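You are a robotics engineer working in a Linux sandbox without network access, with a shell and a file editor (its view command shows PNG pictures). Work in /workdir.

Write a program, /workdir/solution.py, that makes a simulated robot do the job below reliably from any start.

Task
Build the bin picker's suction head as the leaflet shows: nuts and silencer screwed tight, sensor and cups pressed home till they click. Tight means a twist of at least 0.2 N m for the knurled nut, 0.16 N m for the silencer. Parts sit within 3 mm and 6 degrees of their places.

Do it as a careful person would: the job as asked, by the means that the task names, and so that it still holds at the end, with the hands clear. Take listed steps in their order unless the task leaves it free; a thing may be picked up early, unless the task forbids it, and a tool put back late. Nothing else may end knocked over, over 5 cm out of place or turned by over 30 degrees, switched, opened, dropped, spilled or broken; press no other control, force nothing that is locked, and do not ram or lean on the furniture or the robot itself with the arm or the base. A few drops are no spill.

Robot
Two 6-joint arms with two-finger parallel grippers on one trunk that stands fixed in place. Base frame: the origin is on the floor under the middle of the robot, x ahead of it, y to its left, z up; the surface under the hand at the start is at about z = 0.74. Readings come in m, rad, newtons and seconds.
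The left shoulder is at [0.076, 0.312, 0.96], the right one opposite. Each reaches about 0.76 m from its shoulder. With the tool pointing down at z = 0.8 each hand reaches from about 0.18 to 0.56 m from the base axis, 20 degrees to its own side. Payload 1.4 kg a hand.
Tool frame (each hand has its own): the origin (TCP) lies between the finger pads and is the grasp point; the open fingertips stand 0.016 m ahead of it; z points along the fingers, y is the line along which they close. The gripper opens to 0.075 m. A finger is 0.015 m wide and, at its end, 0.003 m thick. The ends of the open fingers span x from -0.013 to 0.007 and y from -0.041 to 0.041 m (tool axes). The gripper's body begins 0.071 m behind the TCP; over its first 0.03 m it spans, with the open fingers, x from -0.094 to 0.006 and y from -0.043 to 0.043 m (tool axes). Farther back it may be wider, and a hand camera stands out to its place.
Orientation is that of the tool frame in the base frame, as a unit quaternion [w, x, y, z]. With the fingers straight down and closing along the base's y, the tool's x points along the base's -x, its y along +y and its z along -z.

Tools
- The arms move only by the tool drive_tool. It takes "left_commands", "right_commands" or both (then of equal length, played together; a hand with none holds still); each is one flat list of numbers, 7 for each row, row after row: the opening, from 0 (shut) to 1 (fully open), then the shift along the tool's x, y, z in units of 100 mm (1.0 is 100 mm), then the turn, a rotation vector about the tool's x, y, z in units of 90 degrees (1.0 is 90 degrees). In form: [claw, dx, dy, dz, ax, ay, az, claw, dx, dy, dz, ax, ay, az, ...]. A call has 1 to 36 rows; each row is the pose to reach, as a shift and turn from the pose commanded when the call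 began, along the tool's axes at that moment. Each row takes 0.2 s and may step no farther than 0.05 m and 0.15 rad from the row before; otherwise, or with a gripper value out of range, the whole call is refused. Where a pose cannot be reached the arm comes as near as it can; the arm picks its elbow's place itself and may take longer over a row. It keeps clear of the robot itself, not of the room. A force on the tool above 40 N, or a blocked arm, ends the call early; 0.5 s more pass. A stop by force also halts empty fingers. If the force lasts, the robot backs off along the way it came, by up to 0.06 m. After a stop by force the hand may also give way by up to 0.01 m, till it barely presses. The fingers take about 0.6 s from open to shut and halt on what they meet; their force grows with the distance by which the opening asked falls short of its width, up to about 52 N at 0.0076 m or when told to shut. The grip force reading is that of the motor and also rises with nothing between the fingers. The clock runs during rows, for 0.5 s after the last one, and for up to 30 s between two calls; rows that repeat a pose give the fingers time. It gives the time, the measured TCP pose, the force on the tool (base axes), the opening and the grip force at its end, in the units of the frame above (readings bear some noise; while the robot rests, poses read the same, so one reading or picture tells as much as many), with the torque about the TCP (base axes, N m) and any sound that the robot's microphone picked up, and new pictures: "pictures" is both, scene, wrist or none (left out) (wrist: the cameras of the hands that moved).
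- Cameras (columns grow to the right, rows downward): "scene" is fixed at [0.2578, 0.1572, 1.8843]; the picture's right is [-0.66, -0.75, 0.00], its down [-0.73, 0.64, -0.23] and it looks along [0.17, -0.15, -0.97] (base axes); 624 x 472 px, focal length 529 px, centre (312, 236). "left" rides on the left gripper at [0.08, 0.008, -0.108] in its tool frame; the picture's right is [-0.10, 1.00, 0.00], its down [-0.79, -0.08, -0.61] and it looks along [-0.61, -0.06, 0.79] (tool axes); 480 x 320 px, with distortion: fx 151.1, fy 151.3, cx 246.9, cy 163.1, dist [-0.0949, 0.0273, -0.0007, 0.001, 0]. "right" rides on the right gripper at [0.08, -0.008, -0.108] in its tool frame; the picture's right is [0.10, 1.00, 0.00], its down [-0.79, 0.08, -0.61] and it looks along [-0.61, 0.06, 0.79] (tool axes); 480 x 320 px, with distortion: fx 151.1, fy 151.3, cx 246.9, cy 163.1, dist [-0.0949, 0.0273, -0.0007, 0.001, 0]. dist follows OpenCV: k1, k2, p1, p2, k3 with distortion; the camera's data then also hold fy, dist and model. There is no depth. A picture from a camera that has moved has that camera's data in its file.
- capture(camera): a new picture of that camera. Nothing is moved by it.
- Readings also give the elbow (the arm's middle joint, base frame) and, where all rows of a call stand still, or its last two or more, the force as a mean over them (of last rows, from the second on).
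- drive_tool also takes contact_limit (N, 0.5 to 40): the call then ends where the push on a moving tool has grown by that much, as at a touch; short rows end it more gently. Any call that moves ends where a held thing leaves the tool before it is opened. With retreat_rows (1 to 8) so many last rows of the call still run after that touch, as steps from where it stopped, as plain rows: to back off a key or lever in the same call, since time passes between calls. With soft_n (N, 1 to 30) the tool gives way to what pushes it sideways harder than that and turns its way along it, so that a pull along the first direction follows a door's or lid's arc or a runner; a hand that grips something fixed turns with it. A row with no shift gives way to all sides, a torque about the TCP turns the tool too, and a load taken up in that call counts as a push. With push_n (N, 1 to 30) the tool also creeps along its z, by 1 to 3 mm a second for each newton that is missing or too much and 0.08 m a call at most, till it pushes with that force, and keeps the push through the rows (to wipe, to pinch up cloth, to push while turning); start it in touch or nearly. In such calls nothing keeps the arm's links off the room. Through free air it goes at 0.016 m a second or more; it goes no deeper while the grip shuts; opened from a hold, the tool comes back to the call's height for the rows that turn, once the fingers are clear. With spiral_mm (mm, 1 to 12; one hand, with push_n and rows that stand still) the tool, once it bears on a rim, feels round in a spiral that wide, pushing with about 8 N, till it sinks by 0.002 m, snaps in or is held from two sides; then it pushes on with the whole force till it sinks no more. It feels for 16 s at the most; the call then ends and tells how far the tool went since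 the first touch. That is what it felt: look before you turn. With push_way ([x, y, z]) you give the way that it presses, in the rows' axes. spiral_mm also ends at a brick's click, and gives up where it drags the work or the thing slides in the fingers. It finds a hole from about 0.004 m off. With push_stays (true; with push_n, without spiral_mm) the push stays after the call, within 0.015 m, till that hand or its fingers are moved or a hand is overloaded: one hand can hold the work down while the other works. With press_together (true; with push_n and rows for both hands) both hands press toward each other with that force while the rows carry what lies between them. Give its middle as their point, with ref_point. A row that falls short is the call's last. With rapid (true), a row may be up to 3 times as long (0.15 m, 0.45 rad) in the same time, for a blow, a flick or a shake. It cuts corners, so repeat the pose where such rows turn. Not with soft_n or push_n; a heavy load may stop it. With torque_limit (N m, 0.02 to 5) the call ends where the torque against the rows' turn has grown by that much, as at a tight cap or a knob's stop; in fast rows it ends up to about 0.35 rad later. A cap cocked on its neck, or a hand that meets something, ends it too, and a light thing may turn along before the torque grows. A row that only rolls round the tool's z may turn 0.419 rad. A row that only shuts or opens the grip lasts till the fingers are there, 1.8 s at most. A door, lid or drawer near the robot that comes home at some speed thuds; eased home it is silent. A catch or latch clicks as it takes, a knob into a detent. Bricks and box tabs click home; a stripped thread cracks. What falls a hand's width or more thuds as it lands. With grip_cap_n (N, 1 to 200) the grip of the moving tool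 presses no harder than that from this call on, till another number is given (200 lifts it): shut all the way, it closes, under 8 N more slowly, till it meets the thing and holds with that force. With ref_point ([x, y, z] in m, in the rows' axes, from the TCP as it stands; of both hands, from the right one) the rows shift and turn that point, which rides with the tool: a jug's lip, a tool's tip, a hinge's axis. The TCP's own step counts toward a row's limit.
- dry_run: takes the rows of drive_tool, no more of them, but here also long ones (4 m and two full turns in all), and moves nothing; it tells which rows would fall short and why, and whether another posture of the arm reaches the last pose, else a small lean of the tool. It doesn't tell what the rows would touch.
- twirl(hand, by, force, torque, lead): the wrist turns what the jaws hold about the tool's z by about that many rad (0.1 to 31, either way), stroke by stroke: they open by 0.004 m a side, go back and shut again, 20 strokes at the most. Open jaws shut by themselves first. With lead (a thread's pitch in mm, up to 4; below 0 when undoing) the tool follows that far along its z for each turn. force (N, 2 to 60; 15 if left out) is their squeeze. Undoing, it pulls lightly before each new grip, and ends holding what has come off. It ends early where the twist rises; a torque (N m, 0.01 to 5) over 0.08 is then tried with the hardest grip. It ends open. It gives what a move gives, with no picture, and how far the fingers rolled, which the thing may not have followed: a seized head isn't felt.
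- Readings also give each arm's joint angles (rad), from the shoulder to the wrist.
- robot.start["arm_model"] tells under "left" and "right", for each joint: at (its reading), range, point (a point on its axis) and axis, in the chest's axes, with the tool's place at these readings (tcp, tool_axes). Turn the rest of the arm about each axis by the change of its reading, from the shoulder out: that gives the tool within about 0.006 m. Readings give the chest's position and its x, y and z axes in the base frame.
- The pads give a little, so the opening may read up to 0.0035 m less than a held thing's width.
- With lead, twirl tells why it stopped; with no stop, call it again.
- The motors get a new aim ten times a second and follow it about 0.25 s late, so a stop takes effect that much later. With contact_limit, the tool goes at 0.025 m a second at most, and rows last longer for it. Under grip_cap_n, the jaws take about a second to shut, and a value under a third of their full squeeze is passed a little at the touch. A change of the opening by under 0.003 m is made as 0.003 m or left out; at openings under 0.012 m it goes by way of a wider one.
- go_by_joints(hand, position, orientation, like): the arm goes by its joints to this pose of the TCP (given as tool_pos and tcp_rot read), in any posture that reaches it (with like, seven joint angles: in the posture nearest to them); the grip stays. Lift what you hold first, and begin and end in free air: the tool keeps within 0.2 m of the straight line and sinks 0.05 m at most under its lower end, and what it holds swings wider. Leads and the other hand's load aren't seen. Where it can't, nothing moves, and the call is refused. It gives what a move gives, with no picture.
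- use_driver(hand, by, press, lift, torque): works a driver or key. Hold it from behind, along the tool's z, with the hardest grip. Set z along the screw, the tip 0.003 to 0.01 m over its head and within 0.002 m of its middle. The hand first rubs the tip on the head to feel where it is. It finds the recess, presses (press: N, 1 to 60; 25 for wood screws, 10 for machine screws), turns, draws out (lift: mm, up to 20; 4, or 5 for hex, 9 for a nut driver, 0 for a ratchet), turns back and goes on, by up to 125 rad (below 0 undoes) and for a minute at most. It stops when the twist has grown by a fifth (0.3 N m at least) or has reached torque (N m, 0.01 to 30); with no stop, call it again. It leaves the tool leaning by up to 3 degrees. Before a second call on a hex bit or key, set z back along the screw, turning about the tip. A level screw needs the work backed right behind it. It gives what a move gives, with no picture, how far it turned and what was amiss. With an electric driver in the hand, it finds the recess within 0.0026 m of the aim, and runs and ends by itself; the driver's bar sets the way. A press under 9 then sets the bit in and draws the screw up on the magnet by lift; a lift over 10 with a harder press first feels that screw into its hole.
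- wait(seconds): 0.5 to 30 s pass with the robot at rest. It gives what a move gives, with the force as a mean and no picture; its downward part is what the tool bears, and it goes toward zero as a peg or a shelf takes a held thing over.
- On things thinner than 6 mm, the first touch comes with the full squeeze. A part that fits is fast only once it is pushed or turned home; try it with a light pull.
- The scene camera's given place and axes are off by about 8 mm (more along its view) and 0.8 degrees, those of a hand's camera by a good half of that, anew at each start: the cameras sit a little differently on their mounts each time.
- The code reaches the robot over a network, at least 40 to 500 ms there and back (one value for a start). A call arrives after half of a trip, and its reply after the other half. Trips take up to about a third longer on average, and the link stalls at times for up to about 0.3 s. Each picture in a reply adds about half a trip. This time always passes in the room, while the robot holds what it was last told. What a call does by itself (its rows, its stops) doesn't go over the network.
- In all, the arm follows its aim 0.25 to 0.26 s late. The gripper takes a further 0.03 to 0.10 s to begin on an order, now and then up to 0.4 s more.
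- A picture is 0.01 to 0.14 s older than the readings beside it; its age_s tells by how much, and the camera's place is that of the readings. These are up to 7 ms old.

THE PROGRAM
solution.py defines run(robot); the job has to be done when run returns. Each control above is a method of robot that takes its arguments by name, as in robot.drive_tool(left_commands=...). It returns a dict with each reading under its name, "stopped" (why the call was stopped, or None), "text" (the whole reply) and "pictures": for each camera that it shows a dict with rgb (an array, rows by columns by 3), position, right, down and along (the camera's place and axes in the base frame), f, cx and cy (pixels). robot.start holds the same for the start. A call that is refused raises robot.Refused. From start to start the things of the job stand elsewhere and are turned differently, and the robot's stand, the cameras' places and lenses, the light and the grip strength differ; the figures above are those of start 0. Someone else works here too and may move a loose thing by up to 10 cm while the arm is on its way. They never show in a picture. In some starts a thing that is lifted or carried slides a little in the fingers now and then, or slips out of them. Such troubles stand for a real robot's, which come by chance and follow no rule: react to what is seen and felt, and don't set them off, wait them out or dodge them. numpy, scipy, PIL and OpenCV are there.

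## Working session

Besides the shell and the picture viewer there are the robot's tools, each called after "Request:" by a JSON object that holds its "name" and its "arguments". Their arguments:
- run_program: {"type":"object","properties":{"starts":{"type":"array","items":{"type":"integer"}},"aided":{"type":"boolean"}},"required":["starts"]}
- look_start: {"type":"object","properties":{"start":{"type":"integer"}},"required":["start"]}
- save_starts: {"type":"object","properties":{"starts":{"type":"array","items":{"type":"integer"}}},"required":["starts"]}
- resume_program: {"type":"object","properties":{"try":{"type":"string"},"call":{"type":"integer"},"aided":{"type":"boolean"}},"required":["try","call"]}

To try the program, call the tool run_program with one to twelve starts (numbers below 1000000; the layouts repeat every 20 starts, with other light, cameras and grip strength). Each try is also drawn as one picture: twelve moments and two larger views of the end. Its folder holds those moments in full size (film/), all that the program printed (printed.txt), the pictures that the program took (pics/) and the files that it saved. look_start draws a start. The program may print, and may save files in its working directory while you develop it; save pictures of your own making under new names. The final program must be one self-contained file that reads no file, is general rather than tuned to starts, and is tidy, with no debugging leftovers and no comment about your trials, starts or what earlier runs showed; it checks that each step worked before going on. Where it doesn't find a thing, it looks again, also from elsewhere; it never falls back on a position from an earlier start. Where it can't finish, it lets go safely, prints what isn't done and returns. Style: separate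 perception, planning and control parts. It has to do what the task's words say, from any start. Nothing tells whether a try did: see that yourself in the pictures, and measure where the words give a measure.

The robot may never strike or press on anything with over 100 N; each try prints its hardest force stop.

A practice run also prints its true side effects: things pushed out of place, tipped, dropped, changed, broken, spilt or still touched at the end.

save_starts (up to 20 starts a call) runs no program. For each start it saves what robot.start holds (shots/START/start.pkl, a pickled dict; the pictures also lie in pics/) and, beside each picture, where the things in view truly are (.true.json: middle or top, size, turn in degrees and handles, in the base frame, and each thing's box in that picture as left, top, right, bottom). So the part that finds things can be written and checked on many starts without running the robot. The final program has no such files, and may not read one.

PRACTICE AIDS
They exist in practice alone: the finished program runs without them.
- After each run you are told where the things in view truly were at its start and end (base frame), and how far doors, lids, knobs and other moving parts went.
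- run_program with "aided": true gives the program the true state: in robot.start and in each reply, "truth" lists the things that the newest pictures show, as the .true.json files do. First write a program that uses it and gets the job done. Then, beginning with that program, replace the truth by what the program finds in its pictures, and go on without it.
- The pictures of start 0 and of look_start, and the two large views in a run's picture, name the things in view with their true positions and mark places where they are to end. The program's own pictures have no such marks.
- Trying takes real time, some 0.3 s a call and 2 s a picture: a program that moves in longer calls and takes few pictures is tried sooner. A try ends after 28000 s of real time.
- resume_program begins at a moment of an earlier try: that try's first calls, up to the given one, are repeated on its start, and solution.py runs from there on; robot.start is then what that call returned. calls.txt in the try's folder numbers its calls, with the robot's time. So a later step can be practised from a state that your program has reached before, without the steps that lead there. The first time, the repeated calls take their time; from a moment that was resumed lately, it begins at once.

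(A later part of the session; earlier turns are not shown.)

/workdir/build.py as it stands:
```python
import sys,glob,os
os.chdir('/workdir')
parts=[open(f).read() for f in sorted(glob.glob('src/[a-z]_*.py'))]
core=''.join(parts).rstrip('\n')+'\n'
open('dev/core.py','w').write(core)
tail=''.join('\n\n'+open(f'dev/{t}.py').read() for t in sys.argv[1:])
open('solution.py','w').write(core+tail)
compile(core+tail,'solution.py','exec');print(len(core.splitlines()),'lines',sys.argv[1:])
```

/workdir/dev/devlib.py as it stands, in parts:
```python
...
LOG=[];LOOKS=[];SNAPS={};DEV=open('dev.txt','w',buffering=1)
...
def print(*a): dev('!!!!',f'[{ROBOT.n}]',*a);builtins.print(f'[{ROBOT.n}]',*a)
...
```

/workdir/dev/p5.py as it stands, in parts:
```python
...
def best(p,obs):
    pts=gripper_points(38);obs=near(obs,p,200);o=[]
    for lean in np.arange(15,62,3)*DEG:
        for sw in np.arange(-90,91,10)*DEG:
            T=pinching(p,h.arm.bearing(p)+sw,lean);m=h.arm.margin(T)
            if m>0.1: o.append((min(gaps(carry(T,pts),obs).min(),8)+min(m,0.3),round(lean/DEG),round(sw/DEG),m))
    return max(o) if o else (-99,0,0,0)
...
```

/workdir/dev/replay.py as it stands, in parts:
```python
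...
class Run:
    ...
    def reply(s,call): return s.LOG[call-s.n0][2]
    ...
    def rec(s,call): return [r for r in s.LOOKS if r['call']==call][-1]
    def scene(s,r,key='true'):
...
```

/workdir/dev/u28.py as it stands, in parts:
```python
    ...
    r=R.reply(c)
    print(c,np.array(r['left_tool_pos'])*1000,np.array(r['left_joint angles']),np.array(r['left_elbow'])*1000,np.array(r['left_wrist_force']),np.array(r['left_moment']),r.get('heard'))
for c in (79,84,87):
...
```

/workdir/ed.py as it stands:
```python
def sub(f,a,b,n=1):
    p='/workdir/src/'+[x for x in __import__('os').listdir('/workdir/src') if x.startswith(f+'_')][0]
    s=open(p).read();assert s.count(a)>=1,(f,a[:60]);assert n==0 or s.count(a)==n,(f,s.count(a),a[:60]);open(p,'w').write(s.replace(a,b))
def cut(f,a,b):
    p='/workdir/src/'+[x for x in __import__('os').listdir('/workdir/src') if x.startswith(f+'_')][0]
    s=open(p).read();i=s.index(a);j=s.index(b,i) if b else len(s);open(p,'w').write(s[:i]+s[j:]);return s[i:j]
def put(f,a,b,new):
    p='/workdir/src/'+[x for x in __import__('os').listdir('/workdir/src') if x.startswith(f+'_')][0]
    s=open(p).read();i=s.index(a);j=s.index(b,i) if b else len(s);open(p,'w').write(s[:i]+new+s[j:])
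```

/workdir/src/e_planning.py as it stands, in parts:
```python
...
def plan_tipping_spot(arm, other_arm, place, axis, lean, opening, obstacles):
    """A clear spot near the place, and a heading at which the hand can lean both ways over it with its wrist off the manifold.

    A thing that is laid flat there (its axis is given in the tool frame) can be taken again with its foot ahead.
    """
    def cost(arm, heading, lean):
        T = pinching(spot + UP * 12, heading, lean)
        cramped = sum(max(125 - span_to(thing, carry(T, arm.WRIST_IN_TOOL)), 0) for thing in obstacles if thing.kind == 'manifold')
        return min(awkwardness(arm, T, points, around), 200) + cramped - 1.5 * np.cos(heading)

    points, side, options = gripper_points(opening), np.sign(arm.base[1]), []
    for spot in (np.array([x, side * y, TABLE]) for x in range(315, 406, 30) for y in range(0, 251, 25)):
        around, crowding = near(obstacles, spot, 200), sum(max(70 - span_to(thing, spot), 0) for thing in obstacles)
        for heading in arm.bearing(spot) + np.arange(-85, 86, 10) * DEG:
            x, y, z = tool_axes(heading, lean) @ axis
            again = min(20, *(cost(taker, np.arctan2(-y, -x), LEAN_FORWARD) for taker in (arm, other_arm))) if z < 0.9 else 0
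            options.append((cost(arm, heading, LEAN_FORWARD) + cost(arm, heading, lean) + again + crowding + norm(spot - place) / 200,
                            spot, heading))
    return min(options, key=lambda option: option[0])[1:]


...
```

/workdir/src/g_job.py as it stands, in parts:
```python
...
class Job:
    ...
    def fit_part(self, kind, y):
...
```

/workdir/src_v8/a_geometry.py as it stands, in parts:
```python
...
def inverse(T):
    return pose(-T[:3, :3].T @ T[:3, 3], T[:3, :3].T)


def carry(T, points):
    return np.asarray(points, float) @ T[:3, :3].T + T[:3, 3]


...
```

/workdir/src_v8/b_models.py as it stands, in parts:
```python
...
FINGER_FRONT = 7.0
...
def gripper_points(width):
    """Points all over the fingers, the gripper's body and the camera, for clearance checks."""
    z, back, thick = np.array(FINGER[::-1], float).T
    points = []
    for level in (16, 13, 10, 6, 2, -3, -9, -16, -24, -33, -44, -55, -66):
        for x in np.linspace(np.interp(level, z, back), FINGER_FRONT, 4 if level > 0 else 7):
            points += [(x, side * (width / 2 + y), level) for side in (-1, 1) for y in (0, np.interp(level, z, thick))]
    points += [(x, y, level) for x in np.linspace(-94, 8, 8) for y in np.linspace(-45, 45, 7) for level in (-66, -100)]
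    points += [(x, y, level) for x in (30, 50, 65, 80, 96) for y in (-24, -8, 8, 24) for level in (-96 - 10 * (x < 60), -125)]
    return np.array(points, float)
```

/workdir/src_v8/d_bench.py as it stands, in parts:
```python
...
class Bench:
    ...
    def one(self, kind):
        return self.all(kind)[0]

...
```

```bash
cd /workdir && cat > dev/x30.py <<'E'
RESUME=('053_start184',78)
def exp(robot):
    job=Job(robot);job.to_do=[('nut',104),('nut',-104)]
    job.screw_down=lambda *a:(_ for _ in ()).throw(KeyError('enough'))
    try: job.fit_part('nut',104)
    except KeyError: pass
E
python3 build.py devlib x30
```

```text
1989 lines ['devlib', 'x30']
```

Request:
{"name": "resume_program", "arguments": {"try": "053_start184", "call": 78, "aided": true}}

```text
start 184: the program crashed; ended at 243 s after 0 calls; force stops 0; side effects: none; picture: runs/054_start184/film.png
truly, at the start (base frame, m): filter cartridge middle [0.476, -0.18, 0.757], turned -90.0 degrees; filter cartridge middle [0.476, -0.264, 0.757], turned -90.0 degrees; filter cartridge middle [0.476, -0.306, 0.757], turned -90.0 degrees; filter cartridge middle [0.476, -0.391, 0.757], turned -93.0 degrees; ejector nozzle middle [0.476, -0.222, 0.764], turned -90.0 degrees; gasket middle [0.581, -0.305, 0.756], turned -90.0 degrees; cup plate middle [0.581, 0.405, 0.769], turned -90.0 degrees; knurled nut middle [0.457, 0.079, 0.748], turned -65.0 degrees; knurled nut middle [0.43, 0.186, 0.748], turned -112.0 degrees; silencer middle [0.503, -0.053, 0.758], turned -94.0 degrees; proximity sensor middle [0.476, -0.348, 0.766], turned -90.0 degrees; large suction cup middle [0.476, 0.478, 0.763], turned -90.0 degrees; small suction cup middle [0.476, 0.416, 0.763], turned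 -90.0 degrees; small suction cup middle [0.476, 0.292, 0.763], turned -90.0 degrees; large suction cup middle [0.476, 0.354, 0.763], turned -90.0 degrees
truly, at the end (base frame, m): ejector nozzle middle [0.566, 0.21, 0.808], turned -49.0 degrees; gasket middle [0.566, 0.049, 0.806], turned -90.0 degrees; cup plate middle [0.565, 0.051, 0.823], turned -90.0 degrees; knurled nut middle [0.457, 0.079, 0.748], turned -65.0 degrees; knurled nut middle [0.526, 0.189, 0.748], turned -109.0 degrees; silencer middle [0.503, -0.053, 0.758], turned -94.0 degrees; proximity sensor middle [0.476, -0.348, 0.766], turned -90.0 degrees; large suction cup middle [0.476, 0.478, 0.763], turned -90.0 degrees; small suction cup middle [0.476, 0.416, 0.763], turned -90.0 degrees; small suction cup middle [0.476, 0.292, 0.763], turned -90.0 degrees; large suction cup middle [0.476, 0.354, 0.763], turned -90.0 degrees; leaflet middle [0.804, -0.029, 0.873], turned -103.0 degrees
Traceback (most recent call last):
  File "solution.py", line 2084, in run
    try: globals().get('exp',_run)(robot)
         ~~~~~~~~~~~~~~~~~~~~~~~~~^^^^^^^
  File "solution.py", line 2128, in exp
    try: job.fit_part('nut',104)
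         ~~~~~~~~~~~~^^^^^^^^^^^
  File "solution.py", line 2096, in g
    def g(self,*a,**k): before(self,*a,**k);return f(self,*a,**k)
                        ~~~~~~^^^^^^^^^^^^^
  File "solution.py", line 2099, in <lambda>
    _wrap('fit_part',lambda s,*a:mark(f'fit {a}'))
                                 ~~~~^^^^^^^^^^^^
  File "solution.py", line 2065, in mark
    dev(f'######## {name} call {ROBOT.n} t={ROBOT.last["time_s"]:.0f} cpu={time.process_time():.0f} real={time.time()-ROBOT.t0:.0f}');SNAPS[ROBOT.n]=pickle.dumps(ROBOT.job)
                                                                                                                                                     ~~~~~~~~~~~~^^^^^^^^^^^
AttributeError: Can't get local object 'exp.<locals>.<lambda>'
Traceback (most recent call last):
  File "solution.py", line 2086, in run
    finally: mark('end');save()
             ~~~~^^^^^^^
  File "solution.py", line 2065, in mark
    dev(f'######## {name} call {ROBOT.n} t={ROBOT.last["time_s"]:.0f} cpu={time.process_time():.0f} real={time.time()-ROBOT.t0:.0f}');SNAPS[ROBOT.n]=pickle.dumps(ROBOT.job)
                                                                                                                                                     ~~~~~~~~~~~~^^^^^^^^^^^
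AttributeError: Can't get local object 'exp.<locals>.<lambda>'
```

```bash
cd /workdir && cat > dev/x30.py <<'E'
RESUME=('053_start184',78)
def enough(*a): raise KeyError('enough')
Job.screw_down=enough
def exp(robot):
    job=Job(robot)
    try: job.fit_part('nut',104)
    except KeyError: pass
E
python3 build.py devlib x30
```

```text
1989 lines ['devlib', 'x30']
```

Request:
{"name": "resume_program", "arguments": {"try": "053_start184", "call": 78, "aided": true}}

```text
start 184: the program ran to its end; ended at 297 s after 26 calls; force stops 0; side effects: sh nut2 is still touched; picture: runs/055_start184/film.png
truly, at the start (base frame, m): filter cartridge middle [0.476, -0.18, 0.757], turned -90.0 degrees; filter cartridge middle [0.476, -0.264, 0.757], turned -90.0 degrees; filter cartridge middle [0.476, -0.306, 0.757], turned -90.0 degrees; filter cartridge middle [0.476, -0.391, 0.757], turned -93.0 degrees; ejector nozzle middle [0.476, -0.222, 0.764], turned -90.0 degrees; gasket middle [0.581, -0.305, 0.756], turned -90.0 degrees; cup plate middle [0.581, 0.405, 0.769], turned -90.0 degrees; knurled nut middle [0.457, 0.079, 0.748], turned -65.0 degrees; knurled nut middle [0.43, 0.186, 0.748], turned -112.0 degrees; silencer middle [0.503, -0.053, 0.758], turned -94.0 degrees; proximity sensor middle [0.476, -0.348, 0.766], turned -90.0 degrees; large suction cup middle [0.476, 0.478, 0.763], turned -90.0 degrees; small suction cup middle [0.476, 0.416, 0.763], turned -90.0 degrees; small suction cup middle [0.476, 0.292, 0.763], turned -90.0 degrees; large suction cup middle [0.476, 0.354, 0.763], turned -90.0 degrees
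truly, at the end (base frame, m): ejector nozzle middle [0.566, 0.21, 0.808], turned -49.0 degrees; gasket middle [0.566, 0.049, 0.806], turned -91.0 degrees; cup plate middle [0.566, 0.051, 0.823], turned -91.0 degrees; knurled nut middle [0.457, 0.079, 0.748], turned -65.0 degrees; knurled nut middle [0.566, 0.154, 0.839], turned -170.0 degrees; silencer middle [0.503, -0.053, 0.758], turned -94.0 degrees; proximity sensor middle [0.476, -0.348, 0.766], turned -90.0 degrees; large suction cup middle [0.476, 0.478, 0.763], turned -90.0 degrees; small suction cup middle [0.476, 0.416, 0.763], turned -90.0 degrees; large suction cup middle [0.476, 0.354, 0.763], turned -90.0 degrees; leaflet middle [0.804, -0.029, 0.873], turned -103.0 degrees; notepad middle [0.801, 0.52, 0.744], turned -82.0 degrees
```

```bash
cd /workdir && cut -c1-220 runs/055_start184/dev.txt | head -30
```

```text
######## fit ('nut', 104) call 78 t=243 cpu=1 real=0
---- pick nut [524.8 193.2 740.0] l c=4.4 ln=36 h=-3>[34, -66]
[79] l move q=0.96 sur=[0.3 -0.4 -1.3] nut:0.57 w=40.9 F=[0.5 0.1 1.2] Mz=-0.03 off=[1.3 -2.1 -2.5] [-0.3 0.4 0.0] TRUE=[526 189 748] 0/-109 e-t=[-1.3 -0.3 -0.5]
[80] l settle q=1.00 sur=[-0.5 -0.1 -0.1] nut:0.46 w=40.9 F=[-9.3 1.3 6.0] Mz=0.06 off=[-2.4 -1.9 9.1] [-0.1 -0.1 0.0] TRUE=[526 189 748] 0/-109 e-t=[-1.3 -0.1 -0.5]
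[81] l settle q=1.00 sur=[0.1 -0.2 -0.1] nut:0.48 w=40.9 F=[-10.3 1.1 7.9] Mz=0.04 off=[-2.9 -2.2 6.1] [-0.1 0.2 -0.1] TRUE=[526 189 748] 0/-109 e-t=[-1.2 0.1 -0.3]
[82] l settle q=1.00 sur=[-0.6 0.1 0.1] nut:0.52 w=40.9 F=[-10.5 0.9 8.6] Mz=0.09 off=[-3.6 -2.1 6.0] [-0.1 0.3 -0.1] TRUE=[526 189 748] 0/-109 e-t=[-1.1 0.2 -0.4]
[83] l settle q=1.00 sur=[0.2 0.1 -0.1] nut:0.54 w=40.9 F=[-14.2 1.5 10.6] Mz=0.06 off=[-3.6 -2.3 6.0] [-0.0 0.5 -0.2] TRUE=[526 189 748] 0/-109 e-t=[-1.1 0.2 -0.8]
[84] l pick q=1.00 sur=[0.4 -1.0 -0.1] nut:0.20 w=25.5 F=[-12.1 1.6 9.6] Mz=-0.13 TRUE=[525 181 748] 0/-109 e-t=[-0.1 8.2 -0.4]
[85] l move q=0.82 sur=[-0.3 -0.3 0.2]  w=25.5 F=[-4.7 0.8 -1.8] Mz=0.02 off=[1.1 3.2 -3.6] [0.6 -0.2 0.8] TRUE=[568 158 857] 2/-120 e-t=[-1.2 -1.0 1.1]
      load q=0.64 moved=[0.0 -0.1 -0.4] [-0.0 -0.1 0.0] foot=[567.5 161.9 850.1] rv=[0.6 -0.2 -10.4] e-t=[-1.2 -1.0 0.7]
[86] l settle q=0.78 sur=[-0.5 -1.3 0.6]  w=25.5 F=[-8.7 3.1 -0.4] Mz=0.09 off=[2.4 -0.4 -5.3] [-0.0 -0.8 -0.0] TRUE=[570 154 842] 1/-121 e-t=[-1.8 -1.0 0.5]
      load q=0.75 moved=[0.0 0.0 0.5] [-0.0 -0.0 0.0] foot=[569.1 157.9 835.3] rv=[0.1 -0.8 -11.2] e-t=[-1.8 -0.9 1.0]
[87] l settle q=0.80 sur=[-0.4 0.0 -0.7]  w=25.5 F=[3.7 -0.3 -0.3] Mz=0.00 off=[1.0 -0.4 -2.7] [0.0 0.0 -0.1] TRUE=[568 154 844] 1/-121 e-t=[-1.5 -1.0 1.0]
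      load q=0.77 moved=[-0.0 -0.0 -0.0] [-0.0 -0.0 0.0] foot=[567.2 157.8 837.3] rv=[-0.0 -0.0 -11.3] e-t=[-1.5 -1.0 0.9]
[88] l settle q=0.79 sur=[0.4 0.1 0.2]  w=25.5 F=[2.5 -1.3 -0.2] Mz=0.01 off=[-0.0 0.4 -3.2] [0.1 -0.1 -0.0] TRUE=[567 154 844] 1/-121 e-t=[-1.5 -0.1 0.5]
      load q=0.70 moved=[0.0 0.0 0.0] [-0.0 -0.0 0.0] foot=[566.3 158.8 836.8] rv=[0.1 -0.1 -11.2] e-t=[-1.5 -0.1 0.5]
[89] l enter q=0.76 sur=[0.2 -0.6 0.3]  w=25.5 F=[-0.3 -0.2 3.7] Mz=-0.01 off=[2.9 -0.9 3.1] [-0.2 -1.0 -0.0] TRUE=[570 153 842] 1/-121 e-t=[-1.3 -0.5 0.9]
      load q=0.75 moved=[0.0 0.0 0.1] [-0.0 -0.0 -0.0] foot=[569.7 157.4 835.3] rv=[-0.1 -1.1 -11.2] e-t=[-1.2 -0.4 1.0]
[90] l enter w=25.5 F=[10.6 -3.2 -1.6] Mz=0.05 off=[2.5 -0.1 0.7] [-0.2 -0.5 0.0]
[91] l settle q=0.73 sur=[-0.2 0.2 -0.6]  w=25.5 F=[0.6 -0.8 0.3] Mz=0.02 off=[-0.7 0.7 -4.8] [0.1 0.2 -0.1] TRUE=[566 155 842] 1/-121 e-t=[-1.2 -0.7 0.9]
      load q=0.73 moved=[0.0 -0.0 -0.3] [-0.0 -0.0 -0.0] foot=[565.5 159.1 834.9] rv=[0.1 0.2 -11.3] e-t=[-1.2 -0.7 0.6]
[92] l settle q=0.81 sur=[0.1 -0.0 -0.0]  w=25.5 F=[2.2 -1.2 -1.0] Mz=0.00 off=[1.1 0.1 -0.7] [0.0 0.1 -0.2] TRUE=[568 154 846] 1/-121 e-t=[-1.5 -0.4 0.9]
      load q=0.70 moved=[0.0 0.0 0.1] [-0.0 -0.0 0.0] foot=[567.3 158.4 839.4] rv=[0.0 0.0 -11.4] e-t=[-1.5 -0.4 1.0]
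[93] l settle q=0.80 sur=[0.0 0.4 0.4]  w=25.5 F=[2.1 -1.1 -1.1] Mz=-0.02 off=[0.2 0.3 -1.9] [0.0 -0.1 -0.1] TRUE=[567 154 845] 1/-121 e-t=[-1.3 -0.2 0.8]
      load q=0.75 moved=[-0.0 -0.0 -0.1] [-0.0 -0.0 0.0] foot=[566.5 158.6 838.0] rv=[0.0 -0.1 -11.3] e-t=[-1.3 -0.3 0.7]
[94] l enter q=0.85 sur=[0.2 -0.2 0.3]  w=25.5 F=[0.0 1.6 2.8] Mz=0.01 off=[3.5 -0.7 2.9] [-0.3 -0.8 0.3] TRUE=[571 153 842] 1/-120 e-t=[-1.8 -0.3 0.7]
      load q=0.73 moved=[0.0 -0.0 0.2] [-0.0 -0.0 0.0] foot=[570.1 157.5 835.2] rv=[-0.2 -0.9 -10.9] e-t=[-1.8 -0.3 0.9]
[95] l enter w=25.5 F=[10.3 -2.5 0.0] Mz=-0.02 off=[1.1 0.4 3.2] [-0.0 -0.6 0.2]
[96] l settle q=0.79 sur=[-0.4 -0.9 0.0]  w=25.5 F=[-9.9 2.3 -1.2] Mz=0.12 off=[-0.9 0.7 -2.7] [0.1 0.2 -0.1] TRUE=[567 155 844] 1/-121 e-t=[-1.2 -1.1 0.9]
      load q=0.73 moved=[0.0 0.0 -0.1] [-0.0 -0.0 0.0] foot=[566.5 158.8 837.1] rv=[0.1 0.2 -11.3] e-t=[-1.2 -1.1 0.7]
```

```bash
cd /workdir/dev && export OMP_NUM_THREADS=1 OPENBLAS_NUM_THREADS=1 && cat > u29.py <<'E'
from replay import *
for run,calls in (('055_start184',(80,81,82,83,84)),('053_start184',(80,82,84,88,89,90))):
  R=Run(run)
  for c in calls:
    b,h,l=R.scene(R.rec(c))
    P=gripper_points(h.width);W=carry(h.true,P);best=[]
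    for t in b.things:
        if t.kind in('manifold','plate','gasket','nozzle'):
            loc=carry(inverse(t.T),W)
            for s in t.shapes:
                if s.planes is not None:
                    d=(loc@s.planes[:,:3].T+s.planes[:,3]).max(1);i=d.argmin();best.append((round(d[i],1),t.kind,P[i],W[i]))
    best.sort(key=lambda x:x[0])
    print(run,c,h.true[:3,3],np.degrees(np.arccos(-h.true[2,2])).round(),R.reply(c)['left_wrist_force'],best[:3])
    # corners of the plate and manifold in the tool frame
    for t,pts in ((b.one('plate'),[(-27.9,120,16.2),(27.9,120,16.2),(-27.9,-120,16.2)]),(b.one('manifold'),[(-26.6,160,64),(26.6,160,64)])):
        print('     ',t.kind,[carry(inverse(h.true)@t.T,p) for p in pts])
E
python3 u29.py | cut -c1-330
```

```text
055_start184 80 [517.1 191.5 771.6] 36.0 [-9.3, 1.3, 6.0] [(7.6, 'manifold', array([-9.2, 24.2, 10.0]), array([531.6, 215.0, 768.9])), (8.0, 'plate', array([-40.4, -20.4, -33.0]), array([529.2, 170.5, 822.1])), (10.0, 'gasket', array([-27.0, -20.4, -16.0]), array([528.4, 170.5, 800.4]))]
      plate [array([-47.9, -16.1, -30.2]), array([-92.9, -12.6, 2.6]), array([-59.6, -255.6, -21.0])]
      manifold [array([-36.1, 23.6, -13.9]), array([-79.0, 26.7, 17.3])]
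055_start184 81 [516.6 191.4 768.5] 36.0 [-10.3, 1.1, 7.9] [(8.0, 'manifold', array([-12.0, 24.8, 6.0]), array([531.1, 215.4, 770.6])), (8.3, 'plate', array([-40.4, -20.4, -33.0]), array([528.9, 170.4, 819.0])), (10.4, 'gasket', array([-27.0, -20.4, -16.0]), array([528.0, 170.4, 797.4]))]
      plate [array([-49.9, -15.9, -32.6]), array([-95.1, -12.4, 0.0]), array([-62.1, -255.4, -23.1])]
      manifold [array([-38.1, 23.8, -16.3]), array([-81.2, 27.0, 14.8])]
055_start184 82 [516.0 191.7 768.5] 36.0 [-10.5, 0.9, 8.6] [(8.6, 'manifold', array([-12.0, 24.8, 6.0]), array([530.6, 215.7, 770.6])), (8.7, 'plate', array([-40.4, -20.4, -33.0]), array([528.5, 170.7, 818.8])), (10.8, 'gasket', array([-40.4, -20.4, -33.0]), array([528.5, 170.7, 818.8]))]
      plate [array([-50.4, -16.2, -32.4]), array([-95.6, -12.6, 0.1]), array([-62.8, -255.7, -23.1])]
      manifold [array([-38.6, 23.5, -16.1]), array([-81.7, 26.8, 14.9])]
055_start184 83 [516.1 191.7 768.5] 35.0 [-14.2, 1.5, 10.6] [(8.5, 'manifold', array([-12.0, 24.8, 6.0]), array([530.7, 215.7, 770.5])), (8.5, 'plate', array([-40.4, -20.4, -33.0]), array([528.7, 170.6, 818.8])), (10.8, 'gasket', array([-32.7, -20.4, -24.0]), array([527.7, 170.6, 807.0]))]
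      plate [array([-50.2, -16.1, -32.6]), array([-95.6, -12.4, -0.3]), array([-63.2, -255.6, -23.1])]
      manifold [array([-38.4, 23.6, -16.3]), array([-81.6, 27.0, 14.5])]
055_start184 84 [515.9 186.6 767.5] 35.0 [-11.8, 2.4, 9.6] [(7.9, 'plate', array([-40.4, -12.8, -33.0]), array([529.3, 173.8, 817.9])), (8.2, 'manifold', array([-32.7, 24.9, -24.0]), array([531.0, 211.2, 805.4])), (9.9, 'gasket', array([-40.4, -12.8, -33.0]), array([529.3, 173.8, 817.9]))]
      plate [array([-50.4, -11.6, -33.8]), array([-96.1, -6.6, -2.2]), array([-65.2, -250.6, -17.6])]
      manifold [array([-38.5, 28.5, -18.4]), array([-82.1, 33.1, 11.7])]
053_start184 80 [519.3 191.1 785.5] 37.0 [-10.9, 0.2, 13.6] [(5.2, 'manifold', array([-5.0, 23.4, 16.0]), array([534.0, 213.9, 775.8])), (6.4, 'plate', array([-22.3, -20.4, -9.0]), array([530.8, 170.0, 806.0])), (7.3, 'gasket', array([-18.3, -20.4, -3.0]), array([531.2, 170.0, 798.8]))]
      plate [array([-38.1, -15.6, -19.8]), array([-82.7, -12.3, 13.5]), array([-50.0, -255.2, -12.0])]
      manifold [array([-26.1, 24.0, -3.5]), array([-68.6, 27.0, 28.4])]
053_start184 82 [521.1 194.7 817.0] 46.0 [-10.4, 1.3, 11.8] [(2.6, 'manifold', array([-1.0, 23.4, 16.0]), array([538.3, 214.7, 806.6])), (6.2, 'plate', array([-5.0, -20.4, 16.0]), array([531.0, 171.4, 809.5])), (7.4, 'gasket', array([-5.0, -20.4, 16.0]), array([531.0, 171.4, 809.5]))]
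      plate [array([-19.2, -16.0, 9.6]), array([-56.9, -2.8, 48.5]), array([-58.9, -249.1, 50.7])]
      manifold [array([0.2, 23.0, 18.6]), array([-35.8, 35.5, 55.7])]
053_start184 84 [523.3 191.5 836.0] 51.0 [-18.9, 4.0, 19.5] [(0.5, 'plate', array([3.0, -23.2, 16.0]), array([536.7, 169.7, 824.0])), (12.8, 'gasket', array([7.0, -20.2, 16.0]), array([533.8, 172.3, 820.8])), (16.2, 'manifold', array([7.0, 23.2, 16.0]), array([528.5, 215.3, 820.2]))]
      plate [array([2.1, -18.4, 16.7]), array([-32.6, -24.6, 59.9]), array([21.4, -256.9, -1.8])]
      manifold [array([13.1, 20.9, 34.3]), array([-20.0, 14.9, 75.5])]
053_start184 88 [518.6 191.4 764.6] 48.0 [-1.0, 0.0, 0.5] [(5.5, 'manifold', array([-12.0, -24.8, 6.0]), array([534.1, 168.4, 769.5])), (10.1, 'gasket', array([-27.0, -28.9, -16.0]), array([528.4, 163.5, 795.3])), (10.6, 'plate', array([-32.7, -32.6, -24.0]), array([526.8, 159.5, 804.9]))]
      plate [array([-55.1, -19.0, -27.9]), array([-92.3, -25.3, 13.3]), array([-37.3, -257.5, -48.4])]
      manifold [array([-44.8, 20.0, -9.1]), array([-80.2, 13.8, 30.1])]
053_start184 89 [518.3 191.8 762.8] 48.0 [0.9, -0.1, 0.3] [(6.7, 'manifold', array([-12.0, -24.8, 6.0]), array([533.7, 168.7, 767.7])), (10.6, 'gasket', array([-27.0, -28.9, -16.0]), array([527.9, 163.9, 793.6])), (11.1, 'plate', array([-32.7, -32.6, -24.0]), array([526.2, 159.9, 803.2]))]
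      plate [array([-56.8, -19.5, -28.7]), array([-93.9, -25.7, 12.6]), array([-39.0, -258.0, -48.4])]
      manifold [array([-46.4, 19.6, -10.1]), array([-81.7, 13.5, 29.3])]
053_start184 90 [517.7 191.7 762.6] 48.0 [0.4, 0.3, 0.4] [(7.2, 'manifold', array([-12.0, -17.4, 6.0]), array([532.3, 176.0, 767.6])), (12.1, 'gasket', array([-27.0, -21.6, -16.0]), array([526.4, 171.1, 793.4])), (12.6, 'plate', array([-32.7, -25.3, -24.0]), array([524.7, 167.1, 803.0]))]
      plate [array([-57.4, -19.6, -28.1]), array([-94.2, -26.0, 13.3]), array([-39.0, -258.1, -48.2])]
      manifold [array([-47.0, 19.4, -9.5]), array([-82.1, 13.2, 30.0])]
```

```bash
cd /workdir && cat > /tmp/e1.py <<'E'
import sys; sys.path.insert(0,'/workdir')
from ed import *
sub('b','''    """Points all over the fingers, the gripper's body and the camera, for clearance checks."""
''','''    """Points all over the fingers (their hollow backs bridged), the gripper's body and the camera, for clearance checks."""
''')
sub('b','''        for x in np.linspace(np.interp(level, z, back), FINGER_FRONT, 4 if level > 0 else 7):
''','''        rear = min(np.interp(level, z, back), back[-1] + 0.95 * (level - z[-1]))
        for x in np.linspace(rear, FINGER_FRONT, 4 if level > 0 else 7):
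''')
E
python3 /tmp/e1.py && python3 build.py devlib x30
```

```text
1990 lines ['devlib', 'x30']
```

Request:
{"name": "resume_program", "arguments": {"try": "053_start184", "call": 78, "aided": true}}

```text
start 184: the program ran to its end; ended at 267 s after 10 calls; force stops 0; side effects: sh nut2 is still touched; picture: runs/056_start184/film.png
truly, at the start (base frame, m): filter cartridge middle [0.476, -0.18, 0.757], turned -90.0 degrees; filter cartridge middle [0.476, -0.264, 0.757], turned -90.0 degrees; filter cartridge middle [0.476, -0.306, 0.757], turned -90.0 degrees; filter cartridge middle [0.476, -0.391, 0.757], turned -93.0 degrees; ejector nozzle middle [0.476, -0.222, 0.764], turned -90.0 degrees; gasket middle [0.581, -0.305, 0.756], turned -90.0 degrees; cup plate middle [0.581, 0.405, 0.769], turned -90.0 degrees; knurled nut middle [0.457, 0.079, 0.748], turned -65.0 degrees; knurled nut middle [0.43, 0.186, 0.748], turned -112.0 degrees; silencer middle [0.503, -0.053, 0.758], turned -94.0 degrees; proximity sensor middle [0.476, -0.348, 0.766], turned -90.0 degrees; large suction cup middle [0.476, 0.478, 0.763], turned -90.0 degrees; small suction cup middle [0.476, 0.416, 0.763], turned -90.0 degrees; small suction cup middle [0.476, 0.292, 0.763], turned -90.0 degrees; large suction cup middle [0.476, 0.354, 0.763], turned -90.0 degrees
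truly, at the end (base frame, m): ejector nozzle middle [0.566, 0.21, 0.808], turned -49.0 degrees; gasket middle [0.566, 0.049, 0.806], turned -90.0 degrees; cup plate middle [0.565, 0.051, 0.823], turned -90.0 degrees; knurled nut middle [0.457, 0.079, 0.748], turned -65.0 degrees; knurled nut middle [0.566, 0.154, 0.839], turned -170.0 degrees; silencer middle [0.503, -0.053, 0.758], turned -94.0 degrees; proximity sensor middle [0.476, -0.348, 0.766], turned -90.0 degrees; large suction cup middle [0.476, 0.478, 0.763], turned -90.0 degrees; small suction cup middle [0.476, 0.416, 0.763], turned -90.0 degrees; large suction cup middle [0.476, 0.354, 0.763], turned -90.0 degrees; leaflet middle [0.804, -0.029, 0.873], turned -103.0 degrees; notepad middle [0.801, 0.52, 0.744], turned -82.0 degrees
```

```bash
cd /workdir && cut -c1-220 runs/056_start184/dev.txt | head -40
```

```text
######## fit ('nut', 104) call 78 t=243 cpu=1 real=0
---- pick nut [524.8 193.2 740.0] l c=5.2 ln=45 h=-3>[34, -66]
[79] l move q=0.92 sur=[0.5 -0.2 -0.8] nut:0.55 w=40.9 F=[0.5 0.1 1.6] Mz=-0.02 off=[2.1 -1.6 -1.8] [-0.4 -0.1 -0.3] TRUE=[526 189 748] 0/-109 e-t=[-1.5 -0.2 -0.6]
[80] l settle q=0.91 sur=[0.8 -0.6 -0.3] nut:0.57 w=40.9 F=[-1.3 -0.3 0.5] Mz=0.02 off=[2.7 -1.5 -0.1] [-0.1 -0.2 -0.1] TRUE=[526 189 748] 0/-109 e-t=[-1.5 -0.3 0.0]
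[81] l settle q=0.89 sur=[-0.5 0.4 -0.1] nut:0.57 w=40.9 F=[1.5 -1.1 -0.7] Mz=0.02 off=[-2.3 0.1 -2.0] [0.1 0.4 -0.0] TRUE=[526 189 748] 0/-109 e-t=[-1.3 -0.2 -0.0]
[82] l settle q=0.91 sur=[0.0 -0.2 0.1] nut:0.52 w=40.9 F=[-0.7 -0.6 -0.5] Mz=-0.02 off=[1.6 -1.2 0.7] [-0.1 -0.1 -0.0] TRUE=[526 189 748] 0/-109 e-t=[-1.2 -0.2 0.1]
[83] l settle q=0.91 sur=[0.1 -0.0 -0.0] nut:0.56 w=40.9 F=[0.6 -0.7 -0.1] Mz=0.00 off=[0.4 -0.7 -0.1] [-0.1 -0.1 0.0] TRUE=[526 189 748] 0/-109 e-t=[-1.1 -0.1 -0.0]
[84] l pick q=0.95 sur=[0.5 -0.3 0.1] nut:0.66 w=25.5 F=[1.2 -0.8 -0.4] Mz=0.01 TRUE=[526 189 748] 0/-109 e-t=[-1.1 -0.2 -0.0]
[85] l move q=0.87 sur=[0.5 -0.8 0.4]  w=25.5 F=[-2.6 0.0 0.2] Mz=0.07 off=[-0.2 0.8 1.5] [0.4 0.5 0.4] TRUE=[566 155 863] 1/-121 e-t=[-0.8 -0.6 0.1]
      load q=0.64 moved=[-0.0 0.0 -0.2] [0.0 0.0 -0.0] foot=[565.9 159.3 855.2] rv=[0.4 0.6 -12.3] e-t=[-0.8 -0.6 -0.1]
[86] l settle q=0.80 sur=[0.2 0.4 -0.3]  w=25.5 F=[7.7 -1.4 -0.2] Mz=0.01 off=[-0.1 0.2 -2.5] [0.1 0.2 0.0] TRUE=[566 154 845] 0/-121 e-t=[-0.7 -0.3 0.1]
      load q=0.61 moved=[0.0 0.0 0.0] [0.0 0.0 -0.0] foot=[566.1 158.6 837.5] rv=[0.1 0.2 -12.6] e-t=[-0.7 -0.3 0.2]
[87] l enter q=0.81 sur=[0.1 -0.6 0.4]  w=25.5 F=[-1.1 0.6 3.9] Mz=-0.03 off=[-0.8 -0.1 -0.1] [0.1 0.2 0.1] TRUE=[566 154 839] 0/-121 e-t=[-1.4 -0.6 0.6]
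      load q=0.57 moved=[0.0 0.0 -0.2] [0.0 0.0 -0.0] foot=[565.4 158.3 831.7] rv=[0.0 0.2 -12.6] e-t=[-1.4 -0.6 0.4]
[88] l start_thread q=0.62 sur=[-0.6 -2.1 0.3]  w=25.8 F=[-0.2 -0.4 2.5] Mz=0.06 off=[0.2 -0.3 -0.2] [0.4 0.3 1.4] TRUE=[566 154 839] 0/-170 e-t=[-0.4 0.1 0.1]
######## end call 88 t=266 cpu=3 real=34
```

```bash
cd /workdir/dev && export OMP_NUM_THREADS=1 OPENBLAS_NUM_THREADS=1 && cat > u30.py <<'E'
import glob,pickle,numpy as np,sys
sys.path.insert(0,'/workdir/dev')
import core
out=[];n=0
for d in sorted(glob.glob('/workdir/runs/0[345]*_start*')):
    try: LOG=pickle.load(open(d+'/log.pkl','rb'))[0]
    except Exception as e: continue
    if LOG[0][1].get('n0') or len(LOG)<300: continue
    n+=1
    s=int(d.split('start')[-1]);o=np.array([50,-50,0])*(s%20==16)
    seen={};first={}
    for i,l in enumerate(LOG):
        for t in l[2].get('truth') or []:
            c=np.array(t['centre'])*1e3-o
            if t['name'] in('knurled nut','silencer') and c[2]<765 and t['tilt']<5:
                k=(t['name'],round(c[0]/8),round(c[1]/8))
                if 505<c[0]<640 and -170<c[1]<270 and k not in seen:
                    seen[k]=1;out.append((c[0],d[-12:],t['name'],c.round().astype(int).tolist(),i))
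print(n)
for x in sorted(out): print(x[1:])
E
python3 u30.py | awk 'NR==1 || $0 !~ /, 0\)$/' | head -60
```

```text
91
('041_start129', 'knurled nut', [510, 212, 748], 82)
('047_start149', 'knurled nut', [510, 212, 748], 79)
('046_start136', 'silencer', [518, -122, 758], 303)
('053_start184', 'knurled nut', [526, 189, 748], 77)
('s/033_start5', 'knurled nut', [605, 255, 749], 33)
('/032_start85', 'knurled nut', [609, 254, 750], 25)
('047_start145', 'knurled nut', [609, 255, 752], 19)
('048_start165', 'knurled nut', [609, 255, 750], 24)
('053_start185', 'knurled nut', [609, 253, 749], 25)
('041_start125', 'knurled nut', [610, 253, 753], 24)
```

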